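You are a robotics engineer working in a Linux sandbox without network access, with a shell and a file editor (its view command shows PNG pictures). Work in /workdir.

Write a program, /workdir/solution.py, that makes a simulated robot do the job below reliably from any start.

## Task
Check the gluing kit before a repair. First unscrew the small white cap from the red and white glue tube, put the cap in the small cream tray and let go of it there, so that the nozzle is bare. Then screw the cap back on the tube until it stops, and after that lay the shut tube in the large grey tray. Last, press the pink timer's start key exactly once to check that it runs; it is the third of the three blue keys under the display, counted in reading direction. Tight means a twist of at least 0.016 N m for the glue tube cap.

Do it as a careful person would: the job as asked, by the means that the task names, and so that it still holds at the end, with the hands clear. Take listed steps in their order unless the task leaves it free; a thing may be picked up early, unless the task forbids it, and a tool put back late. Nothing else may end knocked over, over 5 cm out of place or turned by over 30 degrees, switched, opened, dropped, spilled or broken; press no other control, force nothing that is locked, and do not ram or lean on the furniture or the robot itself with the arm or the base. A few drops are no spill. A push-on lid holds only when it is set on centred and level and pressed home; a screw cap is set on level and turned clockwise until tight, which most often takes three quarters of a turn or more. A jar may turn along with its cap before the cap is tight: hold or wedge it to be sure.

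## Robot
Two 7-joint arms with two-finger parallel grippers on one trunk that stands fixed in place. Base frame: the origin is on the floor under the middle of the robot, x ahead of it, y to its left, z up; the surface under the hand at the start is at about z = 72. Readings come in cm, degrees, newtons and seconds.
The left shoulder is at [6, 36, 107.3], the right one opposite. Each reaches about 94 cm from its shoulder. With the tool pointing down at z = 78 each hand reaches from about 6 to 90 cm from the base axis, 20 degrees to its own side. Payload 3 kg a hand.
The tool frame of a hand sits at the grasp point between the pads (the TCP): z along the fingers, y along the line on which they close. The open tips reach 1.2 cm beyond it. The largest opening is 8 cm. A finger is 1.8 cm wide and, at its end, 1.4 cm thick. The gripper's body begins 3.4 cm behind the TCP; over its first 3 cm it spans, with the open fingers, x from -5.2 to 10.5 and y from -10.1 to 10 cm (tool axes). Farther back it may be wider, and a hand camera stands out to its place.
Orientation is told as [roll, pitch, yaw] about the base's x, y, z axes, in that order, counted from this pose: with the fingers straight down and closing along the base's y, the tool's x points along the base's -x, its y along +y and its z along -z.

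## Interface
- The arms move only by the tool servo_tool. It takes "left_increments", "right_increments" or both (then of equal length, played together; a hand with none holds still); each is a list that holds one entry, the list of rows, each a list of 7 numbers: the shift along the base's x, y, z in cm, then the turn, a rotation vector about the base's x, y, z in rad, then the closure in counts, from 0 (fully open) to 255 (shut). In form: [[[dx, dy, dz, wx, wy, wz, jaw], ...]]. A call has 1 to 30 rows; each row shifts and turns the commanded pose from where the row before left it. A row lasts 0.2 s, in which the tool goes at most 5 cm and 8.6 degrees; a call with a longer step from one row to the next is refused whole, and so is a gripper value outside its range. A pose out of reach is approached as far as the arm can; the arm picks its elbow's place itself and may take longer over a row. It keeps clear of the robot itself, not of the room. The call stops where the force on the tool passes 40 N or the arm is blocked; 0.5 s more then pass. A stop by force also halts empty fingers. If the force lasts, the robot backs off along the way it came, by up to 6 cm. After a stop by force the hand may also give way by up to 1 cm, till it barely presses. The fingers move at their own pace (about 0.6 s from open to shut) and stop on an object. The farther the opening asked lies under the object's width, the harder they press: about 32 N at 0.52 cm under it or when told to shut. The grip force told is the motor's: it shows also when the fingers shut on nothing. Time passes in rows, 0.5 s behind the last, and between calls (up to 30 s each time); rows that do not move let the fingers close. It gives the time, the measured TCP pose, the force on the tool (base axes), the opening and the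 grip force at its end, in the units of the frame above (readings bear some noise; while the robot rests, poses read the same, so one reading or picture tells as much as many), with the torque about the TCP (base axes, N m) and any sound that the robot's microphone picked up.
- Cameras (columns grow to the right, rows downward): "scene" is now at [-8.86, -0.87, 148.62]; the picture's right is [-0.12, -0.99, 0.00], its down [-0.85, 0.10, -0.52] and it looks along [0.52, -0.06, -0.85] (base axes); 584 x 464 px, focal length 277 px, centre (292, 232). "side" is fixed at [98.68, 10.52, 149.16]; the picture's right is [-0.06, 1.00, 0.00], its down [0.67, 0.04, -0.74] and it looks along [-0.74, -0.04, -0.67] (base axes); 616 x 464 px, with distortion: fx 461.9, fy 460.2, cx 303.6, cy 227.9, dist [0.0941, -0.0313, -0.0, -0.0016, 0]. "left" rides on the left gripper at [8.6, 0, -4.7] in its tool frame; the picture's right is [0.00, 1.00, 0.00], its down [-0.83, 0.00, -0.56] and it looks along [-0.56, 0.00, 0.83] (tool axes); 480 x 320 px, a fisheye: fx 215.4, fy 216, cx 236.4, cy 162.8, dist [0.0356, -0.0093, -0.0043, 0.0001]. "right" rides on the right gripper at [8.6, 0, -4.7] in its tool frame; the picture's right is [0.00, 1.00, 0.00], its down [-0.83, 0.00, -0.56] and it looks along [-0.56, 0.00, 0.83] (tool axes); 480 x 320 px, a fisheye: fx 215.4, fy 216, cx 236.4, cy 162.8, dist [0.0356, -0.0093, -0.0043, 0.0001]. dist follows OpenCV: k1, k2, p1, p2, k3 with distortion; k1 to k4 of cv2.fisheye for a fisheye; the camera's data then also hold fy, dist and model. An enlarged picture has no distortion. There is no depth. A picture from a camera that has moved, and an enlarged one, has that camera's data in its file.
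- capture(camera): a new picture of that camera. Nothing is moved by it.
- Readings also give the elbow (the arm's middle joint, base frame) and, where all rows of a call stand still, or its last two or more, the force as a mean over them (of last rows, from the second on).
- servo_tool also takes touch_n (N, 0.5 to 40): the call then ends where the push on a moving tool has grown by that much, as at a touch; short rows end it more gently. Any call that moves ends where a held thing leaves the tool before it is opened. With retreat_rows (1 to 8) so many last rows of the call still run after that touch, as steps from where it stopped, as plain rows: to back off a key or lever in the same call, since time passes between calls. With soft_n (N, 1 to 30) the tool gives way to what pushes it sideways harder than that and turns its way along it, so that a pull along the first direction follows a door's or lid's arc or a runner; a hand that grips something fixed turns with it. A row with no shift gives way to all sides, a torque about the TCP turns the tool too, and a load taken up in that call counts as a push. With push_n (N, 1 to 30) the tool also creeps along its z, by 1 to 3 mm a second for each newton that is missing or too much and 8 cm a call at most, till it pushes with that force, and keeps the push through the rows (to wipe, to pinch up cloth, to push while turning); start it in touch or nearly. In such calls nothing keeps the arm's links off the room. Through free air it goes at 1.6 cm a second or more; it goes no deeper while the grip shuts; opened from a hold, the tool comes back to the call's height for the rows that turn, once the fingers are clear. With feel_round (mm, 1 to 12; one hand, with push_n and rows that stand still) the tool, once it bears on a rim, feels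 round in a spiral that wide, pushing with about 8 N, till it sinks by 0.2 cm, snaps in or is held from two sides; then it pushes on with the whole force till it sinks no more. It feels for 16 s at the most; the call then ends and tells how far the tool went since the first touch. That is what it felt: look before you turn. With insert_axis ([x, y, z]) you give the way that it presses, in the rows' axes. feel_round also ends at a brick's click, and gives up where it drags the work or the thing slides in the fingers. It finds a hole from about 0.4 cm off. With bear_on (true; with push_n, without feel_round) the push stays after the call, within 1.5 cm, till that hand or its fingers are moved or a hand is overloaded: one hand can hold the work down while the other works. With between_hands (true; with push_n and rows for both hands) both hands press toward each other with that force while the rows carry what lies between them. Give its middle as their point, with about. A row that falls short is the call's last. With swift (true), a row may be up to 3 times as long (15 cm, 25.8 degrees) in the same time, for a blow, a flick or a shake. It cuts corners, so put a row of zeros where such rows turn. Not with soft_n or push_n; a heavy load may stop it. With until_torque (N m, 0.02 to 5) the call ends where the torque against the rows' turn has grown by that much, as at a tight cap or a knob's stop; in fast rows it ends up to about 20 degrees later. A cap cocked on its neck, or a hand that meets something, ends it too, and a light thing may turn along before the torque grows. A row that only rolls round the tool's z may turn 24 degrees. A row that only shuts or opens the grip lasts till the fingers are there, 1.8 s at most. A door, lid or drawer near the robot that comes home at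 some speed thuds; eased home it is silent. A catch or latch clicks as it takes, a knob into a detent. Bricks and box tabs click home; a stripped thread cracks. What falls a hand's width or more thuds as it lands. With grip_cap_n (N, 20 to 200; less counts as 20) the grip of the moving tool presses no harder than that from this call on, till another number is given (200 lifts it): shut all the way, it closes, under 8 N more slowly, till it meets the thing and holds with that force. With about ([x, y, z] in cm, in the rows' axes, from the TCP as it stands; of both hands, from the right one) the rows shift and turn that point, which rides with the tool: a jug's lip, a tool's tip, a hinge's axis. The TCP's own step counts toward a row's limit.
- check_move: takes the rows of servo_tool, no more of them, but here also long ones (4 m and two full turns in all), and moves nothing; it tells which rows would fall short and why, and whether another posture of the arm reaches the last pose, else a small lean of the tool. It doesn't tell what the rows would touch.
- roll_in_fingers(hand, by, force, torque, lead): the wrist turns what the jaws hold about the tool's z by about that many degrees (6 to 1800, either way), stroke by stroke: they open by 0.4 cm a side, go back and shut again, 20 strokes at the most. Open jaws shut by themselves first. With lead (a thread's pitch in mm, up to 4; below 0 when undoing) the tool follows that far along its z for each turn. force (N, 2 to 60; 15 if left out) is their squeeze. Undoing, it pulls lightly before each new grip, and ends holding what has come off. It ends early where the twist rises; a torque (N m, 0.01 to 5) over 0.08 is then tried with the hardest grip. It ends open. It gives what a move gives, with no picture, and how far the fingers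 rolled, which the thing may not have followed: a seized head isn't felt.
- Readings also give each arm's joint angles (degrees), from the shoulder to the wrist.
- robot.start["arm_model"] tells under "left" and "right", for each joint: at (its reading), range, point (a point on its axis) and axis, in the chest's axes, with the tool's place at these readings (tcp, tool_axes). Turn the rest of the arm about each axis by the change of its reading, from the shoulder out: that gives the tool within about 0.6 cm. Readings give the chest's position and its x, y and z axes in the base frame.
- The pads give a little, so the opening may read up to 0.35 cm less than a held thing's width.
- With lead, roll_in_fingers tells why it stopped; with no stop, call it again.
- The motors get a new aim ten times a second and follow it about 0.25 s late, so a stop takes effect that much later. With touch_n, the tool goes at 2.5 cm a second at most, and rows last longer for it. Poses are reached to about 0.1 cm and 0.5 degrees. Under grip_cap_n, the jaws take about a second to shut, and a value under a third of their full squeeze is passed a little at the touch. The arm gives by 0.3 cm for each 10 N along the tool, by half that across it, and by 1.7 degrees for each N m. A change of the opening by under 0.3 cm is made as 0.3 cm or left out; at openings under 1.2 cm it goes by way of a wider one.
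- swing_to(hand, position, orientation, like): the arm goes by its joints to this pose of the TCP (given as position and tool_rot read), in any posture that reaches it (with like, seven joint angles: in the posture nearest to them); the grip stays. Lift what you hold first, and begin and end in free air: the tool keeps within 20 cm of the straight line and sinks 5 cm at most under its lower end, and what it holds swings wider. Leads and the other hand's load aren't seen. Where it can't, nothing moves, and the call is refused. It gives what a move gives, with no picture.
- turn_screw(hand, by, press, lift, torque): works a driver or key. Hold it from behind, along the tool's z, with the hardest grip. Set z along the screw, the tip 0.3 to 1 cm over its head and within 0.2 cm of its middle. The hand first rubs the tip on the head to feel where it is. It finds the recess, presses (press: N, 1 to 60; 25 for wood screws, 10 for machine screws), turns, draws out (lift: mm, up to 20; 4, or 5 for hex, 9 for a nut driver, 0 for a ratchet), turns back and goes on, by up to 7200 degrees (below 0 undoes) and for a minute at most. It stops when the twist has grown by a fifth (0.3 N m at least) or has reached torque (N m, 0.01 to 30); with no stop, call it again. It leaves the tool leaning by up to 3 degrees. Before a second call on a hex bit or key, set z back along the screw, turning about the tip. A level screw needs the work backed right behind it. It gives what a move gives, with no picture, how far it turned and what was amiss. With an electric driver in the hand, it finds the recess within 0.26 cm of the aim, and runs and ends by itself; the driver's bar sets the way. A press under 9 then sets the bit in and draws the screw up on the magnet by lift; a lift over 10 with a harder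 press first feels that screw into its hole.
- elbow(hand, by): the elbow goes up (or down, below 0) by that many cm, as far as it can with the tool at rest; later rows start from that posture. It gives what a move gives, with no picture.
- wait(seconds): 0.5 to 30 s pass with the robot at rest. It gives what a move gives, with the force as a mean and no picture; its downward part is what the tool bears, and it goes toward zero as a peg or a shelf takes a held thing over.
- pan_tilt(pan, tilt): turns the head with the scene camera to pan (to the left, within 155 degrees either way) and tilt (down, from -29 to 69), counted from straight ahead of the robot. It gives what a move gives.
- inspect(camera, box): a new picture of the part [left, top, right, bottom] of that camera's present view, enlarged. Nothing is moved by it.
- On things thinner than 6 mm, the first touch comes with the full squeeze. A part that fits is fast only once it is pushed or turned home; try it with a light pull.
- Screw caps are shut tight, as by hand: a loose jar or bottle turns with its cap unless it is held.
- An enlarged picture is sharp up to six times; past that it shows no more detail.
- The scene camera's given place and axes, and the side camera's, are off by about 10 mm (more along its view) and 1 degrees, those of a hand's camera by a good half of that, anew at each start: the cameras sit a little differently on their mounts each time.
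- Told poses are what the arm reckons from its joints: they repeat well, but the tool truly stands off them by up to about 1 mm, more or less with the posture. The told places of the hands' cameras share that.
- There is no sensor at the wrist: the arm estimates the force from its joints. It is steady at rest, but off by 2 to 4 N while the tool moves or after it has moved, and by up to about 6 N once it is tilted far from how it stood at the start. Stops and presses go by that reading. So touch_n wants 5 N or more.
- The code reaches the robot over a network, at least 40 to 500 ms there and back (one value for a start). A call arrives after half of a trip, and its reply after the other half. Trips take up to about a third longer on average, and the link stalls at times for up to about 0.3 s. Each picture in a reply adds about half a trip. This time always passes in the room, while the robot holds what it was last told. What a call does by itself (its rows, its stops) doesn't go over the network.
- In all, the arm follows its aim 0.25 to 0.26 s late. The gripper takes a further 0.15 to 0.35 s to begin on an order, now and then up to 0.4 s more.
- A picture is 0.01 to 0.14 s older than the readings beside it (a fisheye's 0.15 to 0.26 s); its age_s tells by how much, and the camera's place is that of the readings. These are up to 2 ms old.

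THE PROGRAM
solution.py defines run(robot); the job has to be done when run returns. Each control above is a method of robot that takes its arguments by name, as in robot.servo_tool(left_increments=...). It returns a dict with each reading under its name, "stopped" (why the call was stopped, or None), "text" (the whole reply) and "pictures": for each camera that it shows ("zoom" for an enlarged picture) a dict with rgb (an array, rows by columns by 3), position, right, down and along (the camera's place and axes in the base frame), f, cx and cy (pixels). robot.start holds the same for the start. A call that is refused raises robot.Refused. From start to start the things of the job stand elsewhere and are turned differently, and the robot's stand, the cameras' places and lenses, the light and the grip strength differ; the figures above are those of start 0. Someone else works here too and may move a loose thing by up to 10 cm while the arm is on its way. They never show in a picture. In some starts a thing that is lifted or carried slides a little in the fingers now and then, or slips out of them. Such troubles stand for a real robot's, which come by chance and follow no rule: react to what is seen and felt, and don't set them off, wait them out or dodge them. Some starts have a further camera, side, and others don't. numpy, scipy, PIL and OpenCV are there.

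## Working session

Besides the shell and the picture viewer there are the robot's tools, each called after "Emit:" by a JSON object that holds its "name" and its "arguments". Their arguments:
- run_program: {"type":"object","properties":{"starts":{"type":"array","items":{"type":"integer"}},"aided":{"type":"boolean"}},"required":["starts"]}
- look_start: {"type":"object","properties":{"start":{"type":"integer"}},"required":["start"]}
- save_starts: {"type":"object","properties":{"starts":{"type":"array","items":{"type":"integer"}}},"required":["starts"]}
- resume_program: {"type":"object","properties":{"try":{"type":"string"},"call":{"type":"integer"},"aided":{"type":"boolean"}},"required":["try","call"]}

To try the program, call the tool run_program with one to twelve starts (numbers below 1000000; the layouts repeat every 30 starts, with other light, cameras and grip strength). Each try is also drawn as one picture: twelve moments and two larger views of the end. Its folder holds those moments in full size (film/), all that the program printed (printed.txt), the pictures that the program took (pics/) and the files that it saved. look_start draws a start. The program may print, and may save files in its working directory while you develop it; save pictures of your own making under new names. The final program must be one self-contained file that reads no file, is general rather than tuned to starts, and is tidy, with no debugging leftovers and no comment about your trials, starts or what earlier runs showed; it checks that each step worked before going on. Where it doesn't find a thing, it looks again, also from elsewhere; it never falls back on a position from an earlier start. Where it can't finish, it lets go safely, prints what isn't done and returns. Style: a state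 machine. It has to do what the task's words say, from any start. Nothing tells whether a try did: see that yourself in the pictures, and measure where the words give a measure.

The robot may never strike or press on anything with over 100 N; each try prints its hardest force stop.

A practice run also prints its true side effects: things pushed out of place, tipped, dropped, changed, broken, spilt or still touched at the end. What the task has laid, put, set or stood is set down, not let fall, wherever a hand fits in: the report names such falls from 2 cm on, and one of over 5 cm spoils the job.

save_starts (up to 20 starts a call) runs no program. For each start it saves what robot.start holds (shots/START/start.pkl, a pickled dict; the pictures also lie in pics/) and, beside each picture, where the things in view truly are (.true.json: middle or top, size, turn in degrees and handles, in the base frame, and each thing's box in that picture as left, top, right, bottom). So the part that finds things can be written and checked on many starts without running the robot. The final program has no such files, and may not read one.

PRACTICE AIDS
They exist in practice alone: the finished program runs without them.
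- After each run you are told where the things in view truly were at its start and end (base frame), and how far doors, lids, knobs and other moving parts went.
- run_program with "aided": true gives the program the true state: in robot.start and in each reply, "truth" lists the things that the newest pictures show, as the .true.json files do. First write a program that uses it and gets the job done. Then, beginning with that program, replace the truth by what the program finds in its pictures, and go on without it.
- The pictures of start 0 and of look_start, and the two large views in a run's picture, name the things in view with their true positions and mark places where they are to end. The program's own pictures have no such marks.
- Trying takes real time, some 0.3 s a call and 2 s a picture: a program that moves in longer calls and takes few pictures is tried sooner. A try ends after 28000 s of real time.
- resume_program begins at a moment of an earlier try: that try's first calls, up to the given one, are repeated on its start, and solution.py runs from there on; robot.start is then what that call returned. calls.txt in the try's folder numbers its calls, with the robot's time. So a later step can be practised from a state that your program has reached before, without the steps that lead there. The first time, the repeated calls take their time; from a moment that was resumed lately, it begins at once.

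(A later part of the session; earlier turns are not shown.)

```bash
cd /workdir && sed -n 481,1100p src/f_job*
```

```text
                self.fresh_grip(WRIST_RANGE[0] + 15 - rig.wrist(LEFT))
            rig.spin(LEFT, min(240, WRIST_RANGE[1] - rig.wrist(LEFT)), PITCH, swing=15, still=2)
            if stroke >= 2 and not self.cap_is_caught():
                break
        else:
            raise Setback("the cap does not come off")
        self.cap, self.turned = Cap.UPRIGHT, 0
        self.cap_in_hand = upright((0, 0, CAP_GRASP), -Z)
        rig.move({LEFT: [rig.aim[LEFT] @ nudge((0, 0, -3.4))]}, step=1.2)
        rig.spin(LEFT, 10 - wrap(yaw_and_lean(rig.aim[LEFT])[0], -150), still=1)
        self.sight_cap_and_neck(from_below, tube)
        print("  the cap is off and the nozzle is bare")

    def measure_held_cap(self, view):
        """See in a view of the left hand how the cap sits in its fingers."""
        across = self.cap is Cap.CROSSWISE
        about_pads = nudge((0, 0, 0.7))
        pads = view.tool @ self.cap_in_hand @ about_pads
        for spread in ((0.12, 0.03, 0.15, 1, 3), (0.35, 0.05, 0.4, 2, 10)):
            step, shares = fit(lambda step: [(view, cap_shape, inverse(view.eye) @ pads
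                                              @ nudge(step) @ inverse(about_pads))], spread)
            if shares[0] > (0.3 if across else 0.35):
                self.cap_in_hand = inverse(view.tool) @ pads @ nudge(step) @ inverse(about_pads)
                return
        raise Setback("the cap does not sit in the fingers as it should")

    def sight_cap_and_neck(self, from_below, guess):
        """The poses of the tube and of the cap held over it, from close views of both hands."""
        rig = self.rig
        cap = rig.tool(LEFT) @ self.cap_in_hand
        near = np.r_[ball(carry(guess, -Z), 1.6), ball(cap[:3, 3], 1.2)]
        left = rig.look(LEFT, np.r_[near, ball(carry(cap, CAP_LENGTH * Z), 0.8)])
        right = rig.look(RIGHT, near)
        self.measure_held_cap(left)
        cap = left.tool @ self.cap_in_hand
        top_shape = nozzle_shape if self.cap is Cap.UPRIGHT else gripped_tube_shape

        def scene(step):
            tube, held, off = guess @ nudge(step[:6]), cap @ nudge(step[9:]), pose(step[6:9])
            by_left, by_right = inverse(left.eye), inverse(off @ right.eye)
            return [(left, top_shape, by_left @ tube), (right, mouth_shape, by_right @ held),
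                    (left, gripped_tube_shape, by_left @ tube), (left, cap_shape, by_left @ held),
                    (right, gripped_tube_shape, by_right @ tube),
                    (from_below, gripped_tube_shape, inverse(off @ from_below.eye) @ tube)]

        step, shares = fit(scene, (0.12, 0.12, 0.15, 0.6, 0.8, 2, 0.1, 0.1, 0.1, 0.12, 0.04, 0.12, 1, 2))
        if shares[0] < 0.25 or shares[1] < 0.35:
            raise Setback("the bare nozzle and the cap's mouth are not to be seen")
        self.cap_in_hand = inverse(left.tool) @ cap @ nudge(step[9:])
        return guess @ nudge(step[:6]), cap @ nudge(step[9:])

    def seat_cap(self):
        rig = self.rig
        if not self.leaning(LEFT) and np.linalg.norm(rig.aim[LEFT][:2, 3] - self.hold[:2]) > 3:
            rig.rise(LEFT, TABLE + 9)
            side = 0 if self.cap is Cap.UPRIGHT else 14
            rig.go(LEFT, np.r_[self.hold[:2] + (0, side), OVER_TUBE], -110 if side else 10)
        from_below = self.hold_tube_up()
        guess = from_below.tool @ self.tube_in_hand
        if self.cap is Cap.UPRIGHT:
            self.bring_left_over(guess, 3.0 + self.cap_in_hand[2, 3], 10)
            guess = self.sight_tube(from_below, nozzle_shape, (-90, 90))[0]
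        else:
            over = carry(guess, 3.4 * Z) - pointing_down(-100, -90) @ self.cap_in_hand[:3, 3]
            rig.move({LEFT: rig.route(LEFT, (rig.aim[LEFT][:3, 3], -100, -90),
                                      (over + 2 * Z, -100, -90), (over, -100, -90))}, still=1)
        tube, cap = self.sight_cap_and_neck(from_below, guess)
        if angle_between(cap[:3, 2], tube[:3, 2]) > 3:
            rig.move({LEFT: [tilted_to(cap, tube[:3, 2], cap[:3, 3]) @ rig.aim[LEFT]]}, still=1)
            tube, cap = self.sight_cap_and_neck(from_below, tube)
        self.where[TUBE.name] = tube
        self.press_over_neck(tube, pose(tube[:3, 3] - cap[:3, 3] + rig.lag(LEFT)) @ rig.aim[LEFT])
        crosswise, self.cap = self.cap is Cap.CROSSWISE, Cap.ON_NECK
        if crosswise:
            rig.open(LEFT, 2.6)
            rig.move({LEFT: [rig.aim[LEFT] @ nudge((0, 0, -5))]}, step=1.5)

    def press_over_neck(self, tube, aligned):
        """Press the cap lightly on the neck and circle till it sinks down to the thread."""
        rig = self.rig

        def mouth_at(height, aside=np.zeros(3)):
            return pose(tube[:3, :3] @ (aside + height * Z)) @ aligned

        def push():
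            return (rig.lag(LEFT)[2] / GIVE - rig.force(RIGHT)[2]) / 2

        rig.move({LEFT: [mouth_at(2.4), mouth_at(NECK_TOP + 0.3)]}, step=0.6, still=2)
        unloaded, height = push(), THREAD_TOP + 0.11
        rig.move({LEFT: [mouth_at(height)]}, step=0.2, still=2)
        for radius in np.arange(0.14, 0.36, 0.035):
            if push() - unloaded < 2:
                break
            circle = [mouth_at(height, radius * heading(angle)) for angle in range(0, 400, 40)]
            rig.move({LEFT: circle + [mouth_at(height)]}, step=0.3, still=2)
        if push() - unloaded < 2:
            for height in THREAD_TOP - np.arange(0.1, 0.5, 0.1):
                rig.move({LEFT: [mouth_at(height)]}, still=2)
                if push() - unloaded > 1.3:
                    return
        rig.move({LEFT: [mouth_at(3)]}, step=1.2)
        raise Setback("the cap does not find the thread")

    def retake_cap_on_neck(self):
        """Take the cap, which sits on the neck, from above."""
        rig = self.rig
        self.clear_left()
        rig.opening[LEFT] = 2.6
        from_below = self.hold_tube_up()
        self.bring_left_over(from_below.tool @ self.tube_in_hand, 5.8, -80)
        tube, views, _ = self.sight_tube(from_below, gripped_tube_shape, (0, 90))
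        cap, share = refine(views, cap_shape, tube @ nudge((0, 0, THREAD_TOP)), (0.06, 0.06, 0.25, 5, 5))
        if share < 0.28:
            self.cap, self.cap_spot = Cap.LOOSE, np.r_[self.hold[:2], TABLE]
            raise Setback("the cap is no longer on the neck")
        height = carry(inverse(tube), cap[:3, 3])[2]
        self.grip_cap(self.over_tube(tube, height + CAP_GRASP, 10))
        self.where[TUBE.name], self.cap_in_hand = tube, upright((0, 0, CAP_GRASP), -Z)
        if not self.turned:
            rig.move({LEFT: [rig.aim[LEFT] @ nudge((0, 0, 0.12))]}, still=2)

    def start_thread(self, tube):
        """Turn the cap about the tube's axis, and check that the thread has taken it."""
        rig = self.rig
        angles = np.arange(8, rig.wrist(LEFT) - WRIST_RANGE[0], 8)
        rig.move({LEFT: [tube @ nudge((0, 0, -PITCH * a / 360, 0, 0, -a)) @ inverse(tube) @ rig.aim[LEFT]
                         for a in angles]}, still=2)
        if not self.cap_is_caught():
            self.cap = Cap.UPRIGHT
            rig.move({LEFT: [rig.aim[LEFT] @ nudge((0, 0, -3.2))]}, step=1.2)
            raise Setback("the thread did not take the cap")
        self.turned = angles[-1]
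        rig.open(LEFT, 2.3)
        height = THREAD_TOP - PITCH * self.turned / 360 + CAP_GRASP
        rig.move({LEFT: [self.over_tube(tube, height, yaw_and_lean(rig.aim[LEFT])[0])]})

    def tighten(self):
        rig = self.rig
        if not rig.least_gap[LEFT]:
            self.retake_cap_on_neck()
        if not self.turned:
            self.start_thread(self.where[TUBE.name])
            self.fresh_grip(WRIST_RANGE[1] + 5 - rig.wrist(LEFT))
            angle = min(FREE_TURN - self.turned, rig.wrist(LEFT) - WRIST_RANGE[0])
            self.turned += angle
            rig.spin(LEFT, -angle, PITCH, swing=12)
        for _ in range(4):
            rolled, stopped = rig.roll(LEFT, 240, TIGHT, PITCH)
            self.turned += rolled
            if stopped and rolled < 20:
                break
        else:
            self.cap = Cap.SHUT
            raise Setback("the cap turns without coming to a stop")
        print(f"  the cap is at its stop after {self.turned:.0f} degrees")
        rig.open(LEFT, 2.4)
        self.check_cap_home()

    def check_cap_home(self):
        rig = self.rig
        rig.move({LEFT: [rig.aim[LEFT] @ nudge((0, 0, -4.2))]}, step=1.5)
        yaw = wrap(yaw_and_lean(rig.aim[LEFT])[0], -260)
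        tube, views, _ = self.sight_tube(self.measure_grip(), gripped_tube_shape, (-80 - yaw, 90))
        cap, share = refine(views, cap_shape, tube @ nudge((0, 0, CAP_HOME)), (0.06, 0.06, 0.2, 4, 4))
        height = carry(inverse(tube), cap[:3, 3])[2]
        if share < 0.25 or height > CAP_HOME + 0.22 or angle_between(cap[:3, 2], tube[:3, 2]) > 6:
            self.cap = Cap.SHUT
            raise Setback("the cap does not sit home on the tube")
        self.cap = Cap.TIGHT

    # ---- the cap off the tube

    def stow_cap(self):
        rig = self.rig
        standing = self.cap is Cap.UPRIGHT

        def hover(tray, height=11.0):
            spot, yaw = CREAM_TRAY.spot(tray)
            yaw = wrap(yaw + (120 if standing else 90), -110, 180)
            return spot + height * Z + (height > 9) * heading(yaw), yaw, 0

        if self.leaning(LEFT):
            self.clear_left()
        for _ in range(3):
            tray = self.where.get(CREAM_TRAY.name)
            spot = CREAM_TRAY.spot(self.find_on_table(CREAM_TRAY) if tray is None else tray)[0]
            self.make_room(spot)
            rig.rise(LEFT, TABLE + 11)
            tray = self.approach(LEFT, CREAM_TRAY, hover)
            if np.linalg.norm(CREAM_TRAY.spot(tray)[0] - spot) < 4:
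                break
        spot, yaw, _ = hover(tray, 0.3)
        goal = pose(spot, pointing_down(yaw))
        if standing:
            self.measure_held_cap(rig.look(LEFT, ball(rig.tool(LEFT)[:3, 3], 2.3)))
            cap = goal @ self.cap_in_hand
            if angle_between(cap[:3, 2], Z) > 4:
                goal = tilted_to(cap, Z, spot) @ goal
            goal = pose(spot - carry(goal, self.cap_in_hand[:3, 3])) @ goal
        else:
            goal = pose((TIP + 0.05) * Z) @ goal
        rig.move({LEFT: rig.route(LEFT, (goal[:3, 3] + 4 * Z, yaw, 0))[:-1] + [pose(3 * Z) @ goal]})
        if rig.move({LEFT: [pose(0.6 * Z) @ goal]}, step=0.5, still=2, touch_n=8):
            rig.rise(LEFT, TABLE + 11)
            raise Setback("something is in the way over the cream tray")
        if not rig.lower_until_borne(LEFT, 1.2):
            raise Setback("the cap did not meet the floor of the tray")
        rig.shift(LEFT, 0.08 * Z)
        released = rig.tool(LEFT) @ self.cap_in_hand
        rig.open(LEFT, rig.gap(LEFT) + 1.2)
        self.cap, self.cap_spot = Cap.LOOSE, np.r_[spot[:2], TABLE]
        rig.shift(LEFT, 3.5 * Z, step=1.2)
        thing, cap = self.find_cap(released if standing else None)
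        tray = self.look_for(LEFT, CREAM_TRAY, self.cap_spot, 4, least=0.33)
        self.where[CREAM_TRAY.name] = self.where[CREAM_TRAY.name] if tray is None else tray
        if depth_inside(self.where[CREAM_TRAY.name], 10, 7, carry(cap, 1.2 * Z)) < 0:
            raise Setback("the cap is not inside the cream tray")
        self.cap_stowed = True
        print("  the cap rests in the cream tray")

    def view_cap(self, spot):
        """Two views of the table round a spot, from the left hand."""
        rig, views = self.rig, []
        rig.go(LEFT, spot + 8.5 * Z, rig.easy_yaw(LEFT, spot, yaw_and_lean(rig.aim[LEFT])[0]), still=1)
        for angle in (0, -60):
            if angle:
                rig.spin(LEFT, angle, still=1)
            views.append(rig.look(LEFT, ball(spot + 1.2 * Z, 4)))
        return views

    def cap_guesses(self, view, centre, half_size):
        """What might be the cap in a view, as (thing, pose), the likeliest first."""
        matches = [(score + (0.06 if thing is STANDING_CAP else 0), thing, placed)
                   for thing in (LYING_CAP, STANDING_CAP)
                   for score, placed in search(view, thing, centre, half_size)]
        return [match[1:] for match in sorted(matches, key=lambda match: -match[0])]

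    def examine_for_cap(self, spot, guess=None):
        """The cap as (thing, pose) if it is near a spot; a doubtful match gets a second look."""
        def fitted(thing, placed):
            placed, share = refine(views, cap_shape, placed, thing.spread)
            return share, thing, placed

        for sure in (0.55, 0.45):
            views = self.view_cap(spot)
            fits = [fitted(*guess)] if guess else []
            if not guess or fits[0][0] < sure:
                guesses = [some for view in views for some in self.cap_guesses(view, spot, 3.5)[:3]]
                guesses += [(thing, placed @ nudge((0, 0, CAP_LENGTH, 180)))
                            for thing, placed in guesses if thing is LYING_CAP]
                fits += [fitted(*some) for some in guesses]
            share, *guess = max(fits, key=lambda some: some[0], default=(0,))
            if share > sure:
                return guess
            if share < 0.34:
                break
            spot = guess[0].spot(guess[1])[0]
        return None

    def find_cap(self, expected=None):
        """Find the loose cap, first where it was let go and then ever farther from there."""
        rig, examined = self.rig, []
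        found = expected is not None and self.examine_for_cap(self.cap_spot, (STANDING_CAP, expected))
        for offset in ((0, 0), (-2, 20), (-2, -20), (18, 0), (-18, 0), (16, 20), (16, -20)):
            if found:
                break
            centre = self.cap_spot + (*offset, 0)
            self.make_room(centre - 6 * Y)
            rig.rise(LEFT, TABLE + 18)
            rig.go(LEFT, within_reach(LEFT, centre + (2, 0, 21)), self.random.uniform(-25, 25), still=1)
            view = rig.look(LEFT, centre + patch([-14, 14], [-14, 14], [0]))
            enough = len(examined) + (3 if examined else 6)
            for thing, placed in self.cap_guesses(view, centre, 14):
                spot = thing.spot(placed)[0]
                new = all(np.linalg.norm(spot - other) > 2.5 for other in examined)
                if new and np.linalg.norm(within_reach(LEFT, spot) - spot) < 1:
                    examined.append(spot)
                    self.make_room(spot)
                    rig.go(LEFT, spot + 12 * Z, 10)
                    found = self.examine_for_cap(spot, (thing, placed))
                if found or len(examined) == enough:
                    break
        if not found:
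            raise Setback("the cap is not to be seen")
        self.where["cap"] = found
        self.cap_spot = found[0].spot(found[1])[0]
        return found

    def distances_to_walls(self, points):
        """How far points are from the trays' walls and the timer, where these rise above them."""
        distances = np.full(len(points), 9.0)
        for thing, length, width, height in OBSTACLES:
            if thing.name in self.where:
                depth = depth_inside(self.where[thing.name] @ inverse(thing.rest), length, width, points)
                apart = -depth if thing is TIMER else abs(depth - 0.25) - 0.25
                distances = np.where(points[:, 2] < TABLE + height, np.minimum(distances, apart), distances)
        return distances

    def clearance(self, tool, opening):
        """How far a hand at a pose stays from the trays' walls and from the timer."""
        side = opening / 2
        return self.distances_to_walls(carry(tool, np.vstack([
            patch([-0.9, 0, 0.9], np.outer([-1, 1], side + np.array([0, 0.7, 1.45])).ravel(), [TIP, -0.5]),
            patch([-1, 1], [-side - 2.7, side + 2.7], [-2]),
            patch([-2, 0, 2], np.linspace(-10, 10, 21), [-3.4]),
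            patch(np.linspace(3, 10.5, 8), [-2, 0, 2], [-3.4])]))).min()

    def grasp_for_lying(self, cap):
        """The best way to take a lying cap: its hold, the tool's pose and the opening."""
        along, options = yaw_of(cap[:3, 2]), []
        for hold, yaws, height, opening in ((Cap.CROSSWISE, [0], 0.9, 2.2),
                                            (Cap.BY_ITS_ENDS, [90, 270], 1.56, 4.2),
                                            (Cap.CROSSWISE, [180], 0.9, 2.2)):
            for yaw, skew, dx, dy in product(yaws, (0, -15, 15), (0, -0.3, 0.3, -0.55, 0.55), (0, -0.25, 0.25)):
                axes = pointing_down(along + yaw + skew)
                tool = pose(carry(cap, height * Z) + axes @ (dx, dy, -0.65), axes)
                tool[2, 3] = max(tool[2, 3], TABLE + TIP + 0.08)
                kind = Cap.BY_ITS_ENDS if yaw == 180 else hold
                merit = (min(self.clearance(tool, opening), 0.4) - 0.002 * abs(skew)
                         - 0.1 * (abs(dx) + abs(dy)) - 0.12 * (kind is Cap.BY_ITS_ENDS))
                options.append((merit, kind, tool, opening))
        return max(options, key=lambda option: option[0])[1:]

    def fetch_cap(self):
        rig = self.rig
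        if "cap" not in self.where:
            if self.leaning(LEFT) or rig.aim[LEFT][2, 3] > HOLD_HEIGHT:
                self.clear_left()
            rig.opening[LEFT] = 2.6
            self.find_cap()
        thing, cap = self.where.pop("cap")
        if thing is STANDING_CAP:
            hold, opening = Cap.UPRIGHT, 2.4
            goal = pose(carry(cap, CAP_GRASP * Z), pointing_down(yaw_and_lean(rig.aim[LEFT])[0]))
        else:
            hold, goal, opening = self.grasp_for_lying(cap)
        rig.opening[LEFT] = opening
        position = goal[:3, 3]
        yaw = rig.easy_yaw(LEFT, position, yaw_and_lean(goal)[0])
        rig.move({LEFT: rig.route(LEFT, (position + 6 * Z, yaw, 0), (position + 3.2 * Z, yaw, 0))}, still=1)
        near, share = refine([rig.look(LEFT, ball(carry(cap, 1.5 * Z), 2.4))], cap_shape, cap, (0.1, 0.1, 0.1, 2, 2))
        if share < 0.3:
            raise Setback("the cap is no longer where it was")
        if rig.go(LEFT, position, yaw, step=0.5, touch_n=8):
            rig.shift(LEFT, 0.2 * Z)
        if not rig.grasp(LEFT, *((2.4, 3.7) if opening > 3 else CAP_WIDTHS)):
            rig.open(LEFT, opening)
            raise Setback("the fingers missed the cap")
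        held = inverse(rig.tool(LEFT)) @ cap
        self.cap = hold
        self.cap_in_hand = pose(held[:3, 3] * (1, 0, 1), frame(held[:3, 2] * (1, 0.001, 1), X if thing is STANDING_CAP else Z))
        rig.shift(LEFT, 4 * Z, step=1.5)

    # ---- the timer

    def finger_over(self, timer, height):
        """The left tool's pose with one corner of its shut fingers over the start key."""
        axes = pointing_down(yaw_of(timer[:3, 1]) - 90, -10) @ turn(X, 7)
        return pose(carry(timer, START_KEY + (0.1, 0.05, 0)) + height * Z - axes @ FINGER_CORNER, axes)

    def press_start(self):
        rig = self.rig

        def hover(timer):
            key = carry(timer, START_KEY)
            return key + (1, 0, 14), rig.easy_yaw(LEFT, key, yaw_of(timer[:3, 1]) - 90), 0

        if rig.aim[RIGHT][1, 3] > -10:
            self.park_right()
        rig.opening[LEFT] = 0
        timer = self.approach(LEFT, TIMER, hover)
        rig.move({LEFT: [pose(-1.5 * heading(hover(timer)[1])) @ self.finger_over(timer, 3.2)]}, still=1)
        timer = self.confirm(LEFT, TIMER, patch([-1.5, 5], [-4.5, 4.5], [0]))
        rig.move({LEFT: [self.finger_over(timer, height) for height in (2, 0.4)]}, step=1, still=2)
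        unloaded, clicks = rig.force(LEFT)[2], rig.clicks
        try:
            for height in np.arange(-0.2, -1.1, -0.15):
                rig.move({LEFT: [self.finger_over(timer, height)]}, step=0.3, still=2)
                if rig.clicks > clicks or rig.force(LEFT)[2] > unloaded + 18:
                    break
            rig.move({LEFT: [self.finger_over(timer, height - 0.15)]}, still=2)
        finally:
            self.key_pressed = rig.clicks > clicks
            rig.shift(LEFT, 4 * Z, step=1.5)
        if not self.key_pressed:
            raise Setback("the start key did not click")
        print("  the start key clicked")


def run(robot):
    Job(robot).run()
```

```bash
cd /workdir && cat dev/hooks.py dev/faults.py dev/ed.py dev/S.py dev/d.sh dev/rv.py; ls runs | tail -20
```

```text
# ======== development hooks ========
import pickle, sys, traceback, time
np.set_printoptions(precision=2, suppress=True, linewidth=200)
REC = []; DBG = []; KNOWN = {}
def dbg(*a): DBG.append(" ".join(str(x) for x in a))
_fit = fit
OVER = []
def fit(scene, spread, search=True):
    v, sh = _fit(scene, spread, search)
    f = sys._getframe(1); who = f.f_code.co_name + "<" + f.f_back.f_code.co_name
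    items = []
    for view, shape, placed in scene(v):
        rows = shape(inverse(placed)[:3, 3]); items.append((view.lens.get("n", -1), pixels(view.lens, carry(placed, rows[:, :3])).astype(np.float32)))
    OVER.append((who, sh, items))
    dbg("   fit", len(OVER) - 1, who, "pics", sorted({n for n, _ in items}), "v", v, "sh", sh)
    return v, sh
class Spy:
    def __init__(s, robot):
        s.r = robot; s.start = robot.start; s.Refused = robot.Refused; s.n = 0; s.pics = 0
        REC.append(("start", {}, robot.start))
    def __getattr__(s, name):
        def call(**k):
            o = getattr(s.r, name)(**k); s.n += 1
            for p in (o.get("pictures") or {}).values(): p["n"] = s.pics; s.pics += 1
            REC.append((name, k, o))
            f = sys._getframe(1); names = []
            while f and len(names) < 7:
                names.append(f.f_code.co_name); f = f.f_back
            who = "<".join([n for n in names if n not in ("call", "move", "run", "<module>", "drop", "_faulty")][:2])
            if "left_position" in o:
                g = lambda h, n: np.array(o.get(h + "_mean " + n, o[h + "_" + n]))
                hs = "".join(h[0].upper() for h in HANDS if h + "_increments" in k)
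                dbg(s.n, "%.1f" % o["clock"], who, hs, "L", np.array(o["left_position"]), "y%.0f" % o["left_tool_rot"][2], "j%.0f" % o["left_joint angles"][6], "g", o["left_finger_gap"], "F", g("left", "force").round(1), "| R", np.array(o["right_position"]).round(1), "j%.0f" % o["right_joint angles"][6], "g", o["right_finger_gap"], "F", g("right", "force").round(1), "Mz", o["right_moment"][2], o["stopped"] or "", {a: b for a, b in o.items() if not a.startswith(("left_", "right_", "chest", "head", "stopped")) and a not in ("text", "clock", "pictures", "truth") and "joints allow" not in a} or "")
            else:
                t = {x["name"]: x for x in o.get("truth") or [] if "centre" in x}
                dbg(s.n, "pic", s.pics - 1, k["camera"], who, *[f"{n[-4:]} {t[n]['centre']} t{t[n].get('tilt')} y{t[n].get('yaw')}" for n in ("glue tube", "glue tube cap") if n in t])
            return o
        return call
_print = print
def print(*a):
    _print(*a); dbg("##", *a)
def prepare(job): pass
RESUME = None
STATES = {}
_next = Job.next_state
def _snap(self):
    import copy
    d = {k: v for k, v in self.__dict__.items() if k != "rig"}; d["cap"] = self.cap.name; d["where"] = dict(self.where)
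    if "cap" in d["where"]: d["where"]["cap"] = (d["where"]["cap"][0].name, d["where"]["cap"][1])
    r = {k: v for k, v in self.rig.__dict__.items() if k != "robot"}
    STATES[self.rig.robot.n] = copy.deepcopy((d, r)); st = _next(self); dbg("STATE", st.name, "call", self.rig.robot.n)
    return st
Job.next_state = _snap
def restore(spy, run, call):
    d, r = pickle.load(open(f"/workdir/runs/{run}/states.pkl", "rb"))[call]
    job = Job.__new__(Job); job.__dict__.update(d); job.rig = Rig.__new__(Rig); job.rig.__dict__.update(r); job.rig.robot = spy; spy.n = call; job.rig.__dict__.setdefault('clicks', 0)
    job.cap = Cap[d["cap"]]
    if "cap" in job.where: job.where["cap"] = ({t.name: t for t in (STANDING_CAP, LYING_CAP)}[job.where["cap"][0]], job.where["cap"][1])
    return job
def run(robot):
    try:
        job = restore(Spy(robot), *RESUME) if RESUME else Job(Spy(robot)); prepare(job); job.run()
    except Exception:
        print(traceback.format_exc()[-900:])
    finally:
        open("dbg.txt", "w").write("\n".join(DBG) + "\n")
        pickle.dump((REC, OVER), open("rec.pkl", "wb")); pickle.dump(STATES, open("states.pkl", "wb"))

import os, re
START = int(re.search(r"start(\d+)", os.getcwd()).group(1))
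PLANS = {"A": [("STOW_CAP", "go<approach", LEFT, 0.5)], "B": [("SEAT_CAP", "go<seat_cap", LEFT, 0.5)],
         "C": [("UNSCREW", "hold_tube_up", RIGHT, 0.7)], "D": [("STOW_CAP", "go<make_room", RIGHT, 0.5)],
         "E": [("LAY_TUBE", "lay_tube<", RIGHT, 0.3)], "F": [("SEAT_CAP", "bring_left_over", LEFT, 1.0)],
         "H": [("SEAT_CAP", "shift<rise", LEFT, 0.5)], "I": [("LAY_TUBE", "lay_tube<", RIGHT, 0.9)], "G": []}
TODO = [list(f) for c in CHOICE.get(START, "") for f in PLANS[c]]
NOW = [None]
_snap2 = Job.next_state
def _snap3(self):
    st = _snap2(self); NOW[0] = st.name
    if "G" in CHOICE.get(START, "") and st.name == "FETCH_TUBE" and not hasattr(self, "_g"):
        self._g = 1; rng = np.random.default_rng(START)
        for k in self.where: self.where[k] = pose(9.5 * heading(rng.uniform(0, 360))) @ self.where[k]
    return st
Job.next_state = _snap3
_ga = Spy.__getattr__
def _faulty(s, name):
    call = _ga(s, name)
    if name != "servo_tool": return call
    f = sys._getframe(1); names = []
    while f and len(names) < 7:
        names.append(f.f_code.co_name); f = f.f_back
    who = "<".join([n for n in names if n not in ("call", "move", "run", "<module>")][:2])
    for t in TODO:
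        if t[0] == NOW[0] and who.startswith(t[1]):
            TODO.remove(t)
            def drop(**k):
                key = t[2] + "_increments"; rows = k[key][0]
                n = max(1, int(len(rows) * t[3])); rows = [list(r) for r in rows[:n + 2]]
                for r in rows[max(n - 2, 0):]: r[6] = 100.0
                call(**{key: [rows]})
                call(**{key: [[[0] * 6 + [100.0]]]}); o = dict(call(**{key: [[[0] * 6 + [255.0]]]}))
                o["stopped"] = "injected slip"; print("  INJECTED", t); return o
            return drop
    return call
Spy.__getattr__ = _faulty
class F:
    def __init__(s,p): s.p='/workdir/'+p; s.s=open(s.p).read()
    def rep(s,a,b):
        assert s.s.count(a)==1,(s.s.count(a),a); s.s=s.s.replace(a,b)
    def between(s,a,b,new):
        i=s.s.index(a); j=s.s.index(b,i); s.s=s.s[:i]+new+s.s[j:]
    def save(s): open(s.p,'w').write(s.s)
import sys,types,pickle,numpy as np
sys.path.insert(0,'/workdir/dev')
from rv import load
S=types.ModuleType('Sm'); sys.modules['Sm']=S; exec(''.join(open(f'/workdir/src/{n}.py').read() for n in 'a_geometry b_fit c_shapes d_search e_rig f_job'.split()),S.__dict__)
np.set_printoptions(precision=2,suppress=True,linewidth=200)
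def states(run): return pickle.load(open(f'/workdir/runs/{run}/states.pkl','rb'))
#!/bin/bash
# d.sh RUN fromregex N : compact dbg
awk -v p="$2" '$0~p{f=1} f' /workdir/runs/$1/dbg.txt | sed -e 's/ Mz [-0-9.]*//' -e 's/<_run_code//' | head -${3:-40} | cut -c1-${4:-170}
# usage: rv.py RUN fit|pic n n n ...  -> v/r.png
import sys,pickle,cv2,numpy as np
sys.path.insert(0,'/workdir/dev')
def load(run):
    REC,OVER=pickle.load(open(f'/workdir/runs/{run}/rec.pkl','rb'))
    P={}
    for name,k,o in REC:
        for p in (o.get('pictures') or {}).values():
            if 'n' in p: P[p['n']]=p
    return REC,OVER,P
def tile(ims,cols,size):
    out=[]
    for im in ims:
        s=size/max(im.shape[:2]);im=cv2.resize(im,None,fx=s,fy=s,interpolation=cv2.INTER_AREA if s<1 else cv2.INTER_CUBIC)
        c=np.zeros((size,size,3),np.uint8);c[:im.shape[0],:im.shape[1]]=im[:size,:size];out.append(c)
    while len(out)%cols: out.append(np.zeros((size,size,3),np.uint8))
    return np.vstack([np.hstack(out[i:i+cols]) for i in range(0,len(out),cols)])
if __name__=='__main__':
    ims=[];run=None;mode='pic'
    for a in sys.argv[1:]:
        if '_start' in a: REC,OVER,P=load(a);run=a;continue
        if a in('fit','pic'): mode=a;continue
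        n=int(a)
        if mode=='pic':
            im=P[n]['rgb'][:,:,::-1].copy();cv2.putText(im,f'{run[-8:]} p{n}',(4,16),0,.55,(0,255,255),2);ims.append(im)
        else:
            who,sh,items=OVER[n];d={}
            for k,uv in items:
                im=d.setdefault(k,P[k]['rgb'][:,:,::-1].copy())
                for u,v in uv:
                    if abs(u)<5e3 and abs(v)<5e3: cv2.circle(im,(int(u*16),int(v*16)),22,(0,255,0),-1,cv2.LINE_AA,4)
            for k,im in d.items(): cv2.putText(im,f'f{n} p{k} {who[:14]}',(4,16),0,.55,(0,255,255),2);ims.append(im)
    cols=min(len(ims),3 if len(ims)<=6 else 4);size=640 if len(ims)<=2 else 500 if cols==3 else 380
    cv2.imwrite('/workdir/v/r.png',tile(ims,cols,size))
017_start33
018_start33
019_start30
019_start33
019_start41
019_start56
020_start56
021_start56
022_start61
022_start62
022_start64
022_start65
022_start66
022_start67
023_start63
023_start68
023_start69
023_start70
023_start94
023_start95
```

```bash
cd /workdir && grep -n "sight_cap_and_neck" runs/023_start63/dbg.txt | head -6 | cut -c1-220; grep -n "sight_cap_and_neck" runs/023_start69/dbg.txt | head -9 | cut -c1-220; cat runs/023_start63/printed.txt | head -20
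```

```text
61:44 pic 12 left look<sight_cap_and_neck tube [58.1, 6.4, 86.9] t2 y-176.0  cap [58.1, 6.5, 97.4] t0 y130.0
62:45 pic 13 right look<sight_cap_and_neck tube [58.1, 6.4, 86.9] t2 y-176.0  cap [58.1, 6.5, 97.4] t0 y130.0
63:   fit 11 measure_held_cap<sight_cap_and_neck pics [12] v [-0.07 -0.01  0.   -0.37 -0.84] sh [0.66]
64:   fit 12 sight_cap_and_neck<unscrew pics [8, 12, 13] v [-0.02 -0.06  0.03  0.4  -0.51 -0.85 -0.04  0.1  -0.   -0.03 -0.01 -0.02 -0.12 -0.39] sh [0.65 0.09 0.55 0.67 0.37 0.64]
141:99 pic 27 left look<sight_cap_and_neck tube [58.0, 6.4, 86.9] t1 y-176.0  cap [58.0, 6.5, 96.7] t2 y-111.0
142:100 pic 28 right look<sight_cap_and_neck tube [58.0, 6.4, 86.9] t1 y-176.0  cap [58.0, 6.5, 96.7] t2 y-111.0
61:44 pic 12 left look<sight_cap_and_neck tube [58.0, 6.5, 86.8] t1 y-176.0  cap [58.1, 6.5, 97.3] t1 y131.0
62:45 pic 13 right look<sight_cap_and_neck tube [58.0, 6.5, 86.8] t1 y-176.0  cap [58.1, 6.5, 97.3] t1 y130.0
63:   fit 11 measure_held_cap<sight_cap_and_neck pics [12] v [-0.02 -0.01 -0.09  0.06 -1.31] sh [0.68]
64:   fit 12 sight_cap_and_neck<unscrew pics [8, 12, 13] v [ 0.01 -0.   -0.1   0.7  -0.16 -1.01 -0.05  0.06  0.03  0.03  0.    0.    0.11 -0.32] sh [0.7  0.77 0.5  0.66 0.4  0.5 ]
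138:98 pic 25 left look<sight_cap_and_neck tube [58.0, 6.4, 86.8] t0 y-176.0  cap [58.2, 6.3, 96.9] t6 y-130.0
139:99 pic 26 right look<sight_cap_and_neck tube [58.0, 6.4, 86.8] t0 y-176.0  cap [58.2, 6.3, 96.9] t6 y-130.0
140:   fit 20 measure_held_cap<sight_cap_and_neck pics [25] v [-0.04  0.   -0.    0.24 -1.63] sh [0.72]
141:   fit 21 sight_cap_and_neck<seat_cap pics [24, 25, 26] v [-0.01 -0.2   0.02  0.4   0.31 -1.24 -0.12  0.02  0.02 -0.    0.   -0.01  0.09 -0.24] sh [0.52 0.77 0.52 0.73 0.51 0.59]
143:101 pic 27 left look<sight_cap_and_neck tube [58.0, 6.4, 86.8] t0 y-176.0  cap [58.3, 6.5, 96.9] t0 y-129.0
0 s: SURVEY
10 s: FETCH_TUBE
27 s: UNSCREW
  the bare nozzle and the cap's mouth are not to be seen
76 s: STOW_CAP
  INJECTED ['STOW_CAP', 'go<approach', 'left', 0.5]
  the left hand lost what it held
88 s: FETCH_CAP
107 s: STOW_CAP
  the cap rests in the cream tray
126 s: FETCH_CAP
133 s: SEAT_CAP
  the bare nozzle and the cap's mouth are not to be seen
143 s: SEAT_CAP
  the bare nozzle and the cap's mouth are not to be seen
150 s: SEAT_CAP
  the bare nozzle and the cap's mouth are not to be seen
156 s: SEAT_CAP
  the bare nozzle and the cap's mouth are not to be seen
162 s: SEAT_CAP
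```

```bash
cd /workdir && python3 dev/rv.py 023_start63 fit 12 023_start69 fit 21
```

```text
(no output)
```

View /workdir/v/r.png

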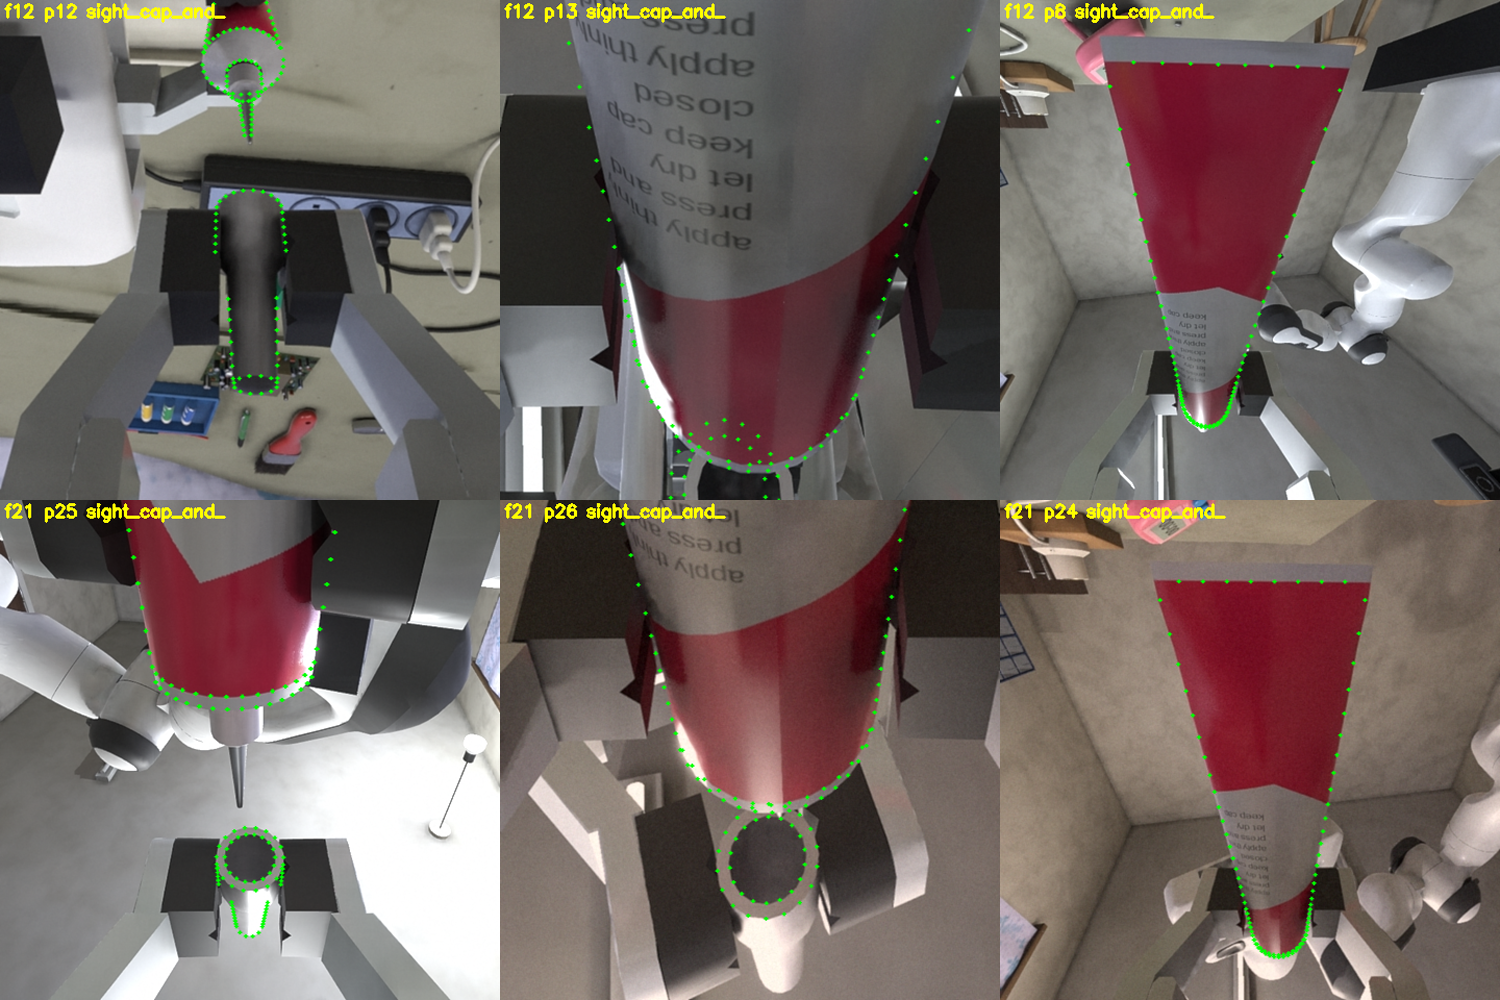

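```bash
cd /workdir && cat runs/023_start68/printed.txt | head -30; dev/d.sh 023_start68 "INJECTED" 110 200 | grep -v "fit.*refine<fitted" | tail -75
```

```text
0 s: SURVEY
8 s: FETCH_TUBE
24 s: UNSCREW
  the cap is off and the nozzle is bare
73 s: STOW_CAP
  the cap rests in the cream tray
96 s: FETCH_CAP
103 s: SEAT_CAP
  INJECTED ['SEAT_CAP', 'go<seat_cap', 'left', 0.5]
  the left hand lost what it held
114 s: FETCH_CAP
138 s: SEAT_CAP
  the bare nozzle and the cap's mouth are not to be seen
152 s: SEAT_CAP
184 s: TIGHTEN
  the cap is no longer on the neck
192 s: FETCH_CAP
  the cap is not to be seen
354 s: FETCH_CAP
  the cap is not to be seen
502 s: FETCH_CAP
  the cap is not to be seen
656 s: FETCH_CAP
  the cap is not to be seen
Not done: screwing the cap back on; laying the shut tube in the grey tray; pressing the timer's start key
84 pic 21 left look<view_cap tube [52.5, -19.7, 86.7] t0 y173.0  cap [52.9, 5.2, 72.5] t97 y-165.0
85 122.4 spin<view_cap L L [53.39 -0.71 80.47] y-50 j2 g 2.59 F [-0.3  0.6  0.4] | R [ 52.5 -20.1  89. ] j-160 g 2.32 F [ 4.5  1.3 -3.1]  
86 pic 22 left look<view_cap tube [52.5, -19.7, 86.7] t0 y173.0  cap [52.9, 5.2, 72.5] t97 y-165.0
87 125.5 go<find_cap L L [53.1   5.06 83.92] y10 j49 g 2.59 F [ 0.8 -0.4  0.6] | R [ 52.5 -20.1  89. ] j-160 g 2.32 F [ 4.8  0.4 -2.5]  
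88 126.5 go<view_cap L L [52.99  5.05 80.5 ] y10 j50 g 2.59 F [ 1.5  0.3 -0.5] | R [ 52.5 -20.1  89. ] j-160 g 2.32 F [ 4.6 -0.2 -4. ]  
89 pic 23 left look<view_cap tube [52.5, -19.7, 86.7] t0 y173.0  cap [52.9, 5.2, 72.5] t97 y-165.0
90 128.1 spin<view_cap L L [53.1   5.06 80.49] y-50 j-2 g 2.59 F [0.4 0.8 0.4] | R [ 52.5 -20.1  89. ] j-160 g 2.32 F [ 4.8  0.7 -3.9]  
91 pic 24 left look<view_cap tube [52.5, -19.7, 86.7] t0 y173.0  cap [52.9, 5.2, 72.5] t97 y-165.0
92 133.5 fetch_cap L L [52.85  4.49 76.43] y94 j113 g 2.2 F [ 0.6 -0.2  0.7] | R [ 52.5 -20.1  89. ] j-160 g 2.32 F [ 5.2  0.5 -3.2]  
93 pic 25 left look<fetch_cap tube [52.5, -19.7, 86.7] t0 y173.0  cap [52.9, 5.2, 72.5] t97 y-165.0
   fit 41 refine<fetch_cap pics [25] v [ 0.13 -0.01  0.06 -0.81 -1.24] sh [0.81]
94 135.8 go<fetch_cap L L [52.89  4.45 73.23] y94 j107 g 2.21 F [ 0.1 -0.3  3.1] | R [ 52.5 -20.1  89. ] j-160 g 2.32 F [ 4.7  0.6 -2.8]  
95 137.2 open<grasp L L [52.87  4.44 73.23] y94 j107 g 1.28 F [ 0.6 -0.5  0.4] | R [ 52.5 -20.1  89. ] j-160 g 2.32 F [ 4.6  0.6 -2.8]  
96 138.4 shift<fetch_cap L L [52.81  4.41 77.21] y94 j109 g 1.28 F [1.4 0.4 0. ] | R [ 52.5 -20.1  89. ] j-160 g 2.32 F [ 4.7  0.5 -2.8]  
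STATE SEAT_CAP call 96
## 138 s: SEAT_CAP
97 139.4 shift<rise L L [52.85  4.43 81.01] y94 j111 g 1.28 F [ 0.6 -0.1 -0.4] | R [ 52.5 -20.1  89. ] j-160 g 2.32 F [ 4.6  0.2 -1.8]  
98 145.6 go<seat_cap L L [57.69 19.98 99.48] y-110 j-93 g 1.28 F [ 1.1  0.3 -0.3] | R [ 52.5 -20.1  89. ] j-160 g 2.32 F [ 5.8  1.5 -1.6]  
99 147.6 hold_tube_up<seat_cap R L [57.76 19.95 99.46] y-110 j-93 g 1.28 F [ 0.3  0.8 -0.1] | R [57.6  6.  89. ] j-149 g 2.32 F [ 5.5  2.3 -5.5]  
100 pic 26 right look<measure_grip tube [57.6, 6.4, 86.7] t0 y-174.0  cap [57.5, 19.3, 98.7] t115 y16.0
   fit 42 measure_grip<hold_tube_up pics [26] v [-0.02 -0.01 -0.01 -0.35 -0.94  0.19] sh [0.67]
101 151.8 seat_cap L L [57.79  7.01 96.01] y47 j-146 g 1.28 F [-0.3  1.2  1. ] | R [57.7  6.  89. ] j-149 g 2.32 F [ 5.1  1.7 -4.5]  
102 pic 27 left look<sight_cap_and_neck tube [57.7, 6.4, 86.7] t0 y-174.0  cap [57.7, 6.3, 96.8] t25 y-68.0
103 pic 28 right look<sight_cap_and_neck tube [57.7, 6.4, 86.7] t0 y-174.0  cap [57.7, 6.3, 96.8] t25 y-68.0
   fit 43 measure_held_cap<sight_cap_and_neck pics [27] v [ 0.14  0.02 -0.02  0.31  0.54] sh [0.27]
   fit 44 measure_held_cap<sight_cap_and_neck pics [27] v [-0.5   0.01 -0.03 -0.5   9.67] sh [0.57]
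   fit 45 sight_cap_and_neck<seat_cap pics [26, 27, 28] v [ 0.07  0.04 -0.08 -0.23  0.19  0.7  -0.   -0.03 -0.08 -0.   -0.   -0.02  0.13 -0.26] sh [0.62 0.15 0.62 0.56 0.54 0.6 ]
##   the bare nozzle and the cap's mouth are not to be seen
STATE SEAT_CAP call 103
## 152 s: SEAT_CAP
104 pic 29 right look<measure_grip tube [57.7, 6.4, 86.7] t0 y-174.0  cap [57.7, 6.3, 96.8] t25 y-68.0
   fit 46 measure_grip<hold_tube_up pics [29] v [ 0.03  0.01 -0.   -0.08  0.24  0.24] sh [0.72]
105 154.0 seat_cap L L [57.72  6.37 96.  ] y12 j-146 g 1.28 F [-1.5  0.4  1.4] | R [57.7  6.  89. ] j-149 g 2.32 F [ 3.4  1.2 -4.5]  
106 pic 30 left look<sight_cap_and_neck tube [57.6, 6.4, 86.7] t0 y-174.0  cap [57.6, 5.6, 96.8] t25 y-68.0
107 pic 31 right look<sight_cap_and_neck tube [57.6, 6.4, 86.7] t0 y-174.0  cap [57.6, 5.6, 96.7] t25 y-68.0
   fit 47 measure_held_cap<sight_cap_and_neck pics [30] v [-0.01 -0.   -0.02  0.14 -0.64] sh [0.6]
   fit 48 sight_cap_and_neck<seat_cap pics [29, 30, 31] v [-0.07 -0.04 -0.03  0.23  0.05 -0.17 -0.02  0.08 -0.03  0.03  0.01  0.09  0.25  0.16] sh [0.58 0.35 0.58 0.57 0.51 0.7 ]
108 155.7 seat_cap L L [57.74  6.55 95.96] y78 j-149 g 1.28 F [-1.3 -0.2  2. ] | R [57.7  6.  89. ] j-149 g 2.32 F [ 3.7  1.1 -4.5]  
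109 pic 32 left look<sight_cap_and_neck tube [57.7, 6.4, 86.7] t0 y-174.0  cap [57.7, 6.0, 96.9] t10 y-70.0
110 pic 33 right look<sight_cap_and_neck tube [57.6, 6.4, 86.7] t0 y-174.0  cap [57.7, 6.0, 96.9] t10 y-70.0
   fit 49 measure_held_cap<sight_cap_and_neck pics [32] v [-0.01 -0.01  0.07  0.24 -0.3 ] sh [0.38]
   fit 50 sight_cap_and_neck<seat_cap pics [29, 32, 33] v [ 0.02  0.03  0.01 -0.04 -0.04 -1.01  0.02  0.06 -0.02  0.01  0.    0.04  0.21 -0.07] sh [0.53 0.53 0.53 0.4  0.5  0.7 ]
111 158.4 press_over_neck<seat_cap L L [57.72  6.56 93.13] y79 j-152 g 1.28 F [-2.9 -1.1  9.8] | R [57.7  6.  88.8] j-149 g 2.32 F [  4.9   0.6 -11.2]  
112 160.2 press_over_neck<seat_cap L L [57.78  6.44 92.96] y80 j-152 g 1.28 F [-2.3 -0.4 21.7] | R [57.7  6.  88.6] j-149 g 2.34 F [  5.9   1.5 -21.9]  
113 163.4 press_over_neck<seat_cap L L [57.76  6.42 92.93] y80 j-152 g 1.28 F [-1.  -1.8 18.4] | R [57.7  6.  88.7] j-149 g 2.32 F [  5.1   1.3 -19.2]  
114 166.6 press_over_neck<seat_cap L L [57.76  6.42 92.86] y80 j-152 g 1.28 F [-2.  -0.6 19.7] | R [57.7  6.  88.7] j-149 g 2.32 F [  5.    0.1 -20.2]  
115 169.8 press_over_neck<seat_cap L L [57.74  6.38 92.83] y79 j-152 g 1.28 F [-1.6 -1.1 17.4] | R [57.7  6.  88.8] j-149 g 2.32 F [  4.8   2.  -17.7]  
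116 173.0 press_over_neck<seat_cap L L [57.7   6.4  92.75] y79 j-152 g 1.28 F [-0.4 -0.5 15.1] | R [57.7  6.  88.8] j-149 g 2.3 F [  4.1   1.9 -17.6]  
117 176.2 press_over_neck<seat_cap L L [57.69  6.4  92.69] y79 j-152 g 1.28 F [-2.2 -0.4 13.1] | R [57.7  6.  88.8] j-149 g 2.3 F [  4.5   1.7 -13. ]  
118 179.8 press_over_neck<seat_cap L L [57.77  6.44 92.62] y79 j-152 g 1.28 F [-1.8 -1.7 12.4] | R [57.7  6.  88.8] j-149 g 2.27 F [  3.1   1.4 -12.5]  
119 181.0 press_over_neck<seat_cap L L [57.74  6.48 92.52] y79 j-152 g 1.28 F [-2.1 -2.6 14.8] | R [57.7  6.  88.7] j-149 g 2.27 F [  3.9   2.7 -15. ]  
120 182.3 open<seat_cap L L [57.7   6.64 92.02] y80 j-152 g 2.57 F [-1.4 -1.3  8.3] | R [57.7  6.  89. ] j-149 g 2.27 F [ 3.9  2.1 -8.8]  
121 183.8 seat_cap L L [58.47 11.45 90.72] y80 j-153 g 2.57 F [-2.2 -0.5  1.7] | R [57.7  6.  89. ] j-149 g 2.27 F [ 3.5  1.6 -3.8]  
STATE TIGHTEN call 121
## 184 s: TIGHTEN
122 185.0 shift<rise L L [58.51 11.39 97.43] y80 j-148 g 2.57 F [-2.   0.3  1.3] | R [57.7  6.  89. ] j-149 g 2.27 F [ 5.1  1.5 -3.7]  
123 188.4 clear_left<retake_cap_on_neck L L [57.72 19.93 99.52] y-110 j-93 g 2.57 F [ 1.6 -0.4  0.4] | R [57.7  6.  89. ] j-149 g 2.27 F [ 4.1  0.7 -2.8]  
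124 pic 34 right look<measure_grip tube [57.6, 6.3, 86.1] t2 y-174.0  cap [57.7, 5.8, 93.4] t36 y-69.0
   fit 51 measure_grip<hold_tube_up pics [34] v [-0.01 -0.   -0.56  1.14 -1.65 -1.72] sh [0.67]
125 190.2 bring_left_over<retake_cap_on_neck L L [57.45  6.41 96.9 ] y-80 j-52 g 2.57 F [0.  0.3 0.9] | R [57.7  6.  89. ] j-149 g 2.27 F [ 3.7  0.2 -2.8]  
126 pic 35 left look<sight_tube tube [57.7, 6.4, 86.1] t2 y-174.0  cap [57.8, 5.9, 93.4] t36 y-69.0
127 191.9 spin<sight_tube L L [57.42  6.4  96.91] y10 j36 g 2.57 F [ 0.7  0.5 -0.3] | R [57.7  6.  89. ] j-149 g 2.27 F [ 4.   0.2 -3.6]  
128 pic 36 left look<sight_tube tube [57.7, 6.3, 86.1] t2 y-174.0  cap [57.8, 5.9, 93.4] t36 y-69.0
   fit 52 sight_tube<retake_cap_on_neck pics [34, 35, 36] v [-0.09 -0.02  0.03 -0.25 -0.28  0.55 -0.06  0.08  0.02] sh [0.73 0.39 0.73 0.39 0.59]
   fit 53 refine<retake_cap_on_neck pics [35, 36] v [-0.01 -0.   -0.02 -0.82  3.37] sh [0.2  0.17]
##   the cap is no longer on the neck
STATE FETCH_CAP call 128
## 192 s: FETCH_CAP
129 193.1 shift<rise L L [57.41  6.44 99.45] y10 j36 g 2.57 F [ 1.4 -0.8 -0.4] | R [57.7  6.  89. ] j-149 g 2.27 F [ 4.1 -0.1 -3.8]  
130 194.9 go<make_room R L [57.42  6.47 99.43] y10 j36 g 2.57 F [ 0.7 -0.1  0.5] | R [ 53.1 -17.   89. ] j-159 g 2.27 F [ 4.2  1.9 -1.1]  
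131 196.1 go<find_cap L L [59.71  5.93 92.96] y16 j40 g 2.57 F [ 0.8  0.6 -0.2] | R [ 53.1 -17.   89. ] j-159 g 2.27 F [ 4.5  1.4 -1.3]  
132 pic 37 left look<find_cap tube [53.2, -16.7, 86.1] t2 y175.0  cap [53.2, -17.1, 93.4] t36 y-81.0
133 198.0 go<find_cap L L [53.41 -0.46 83.91] y10 j41 g 2.57 F [ 0.6  0.1 -0.1] | R [ 53.1 -17.   89. ] j-159 g 2.27 F [ 4.1  0.6 -1.6]  
134 199.0 go<view_cap L L [53.4  -0.48 80.44] y10 j40 g 2.57 F [0.2 0.9 0.4] | R [ 53.1 -17.   89. ] j-159 g 2.27 F [ 5.2  1.1 -1.7]  
135 pic 38 left look<view_cap tube [53.2, -16.6, 86.1] t2 y175.0  cap [53.2, -17.1, 93.4] t36 y-82.0
```

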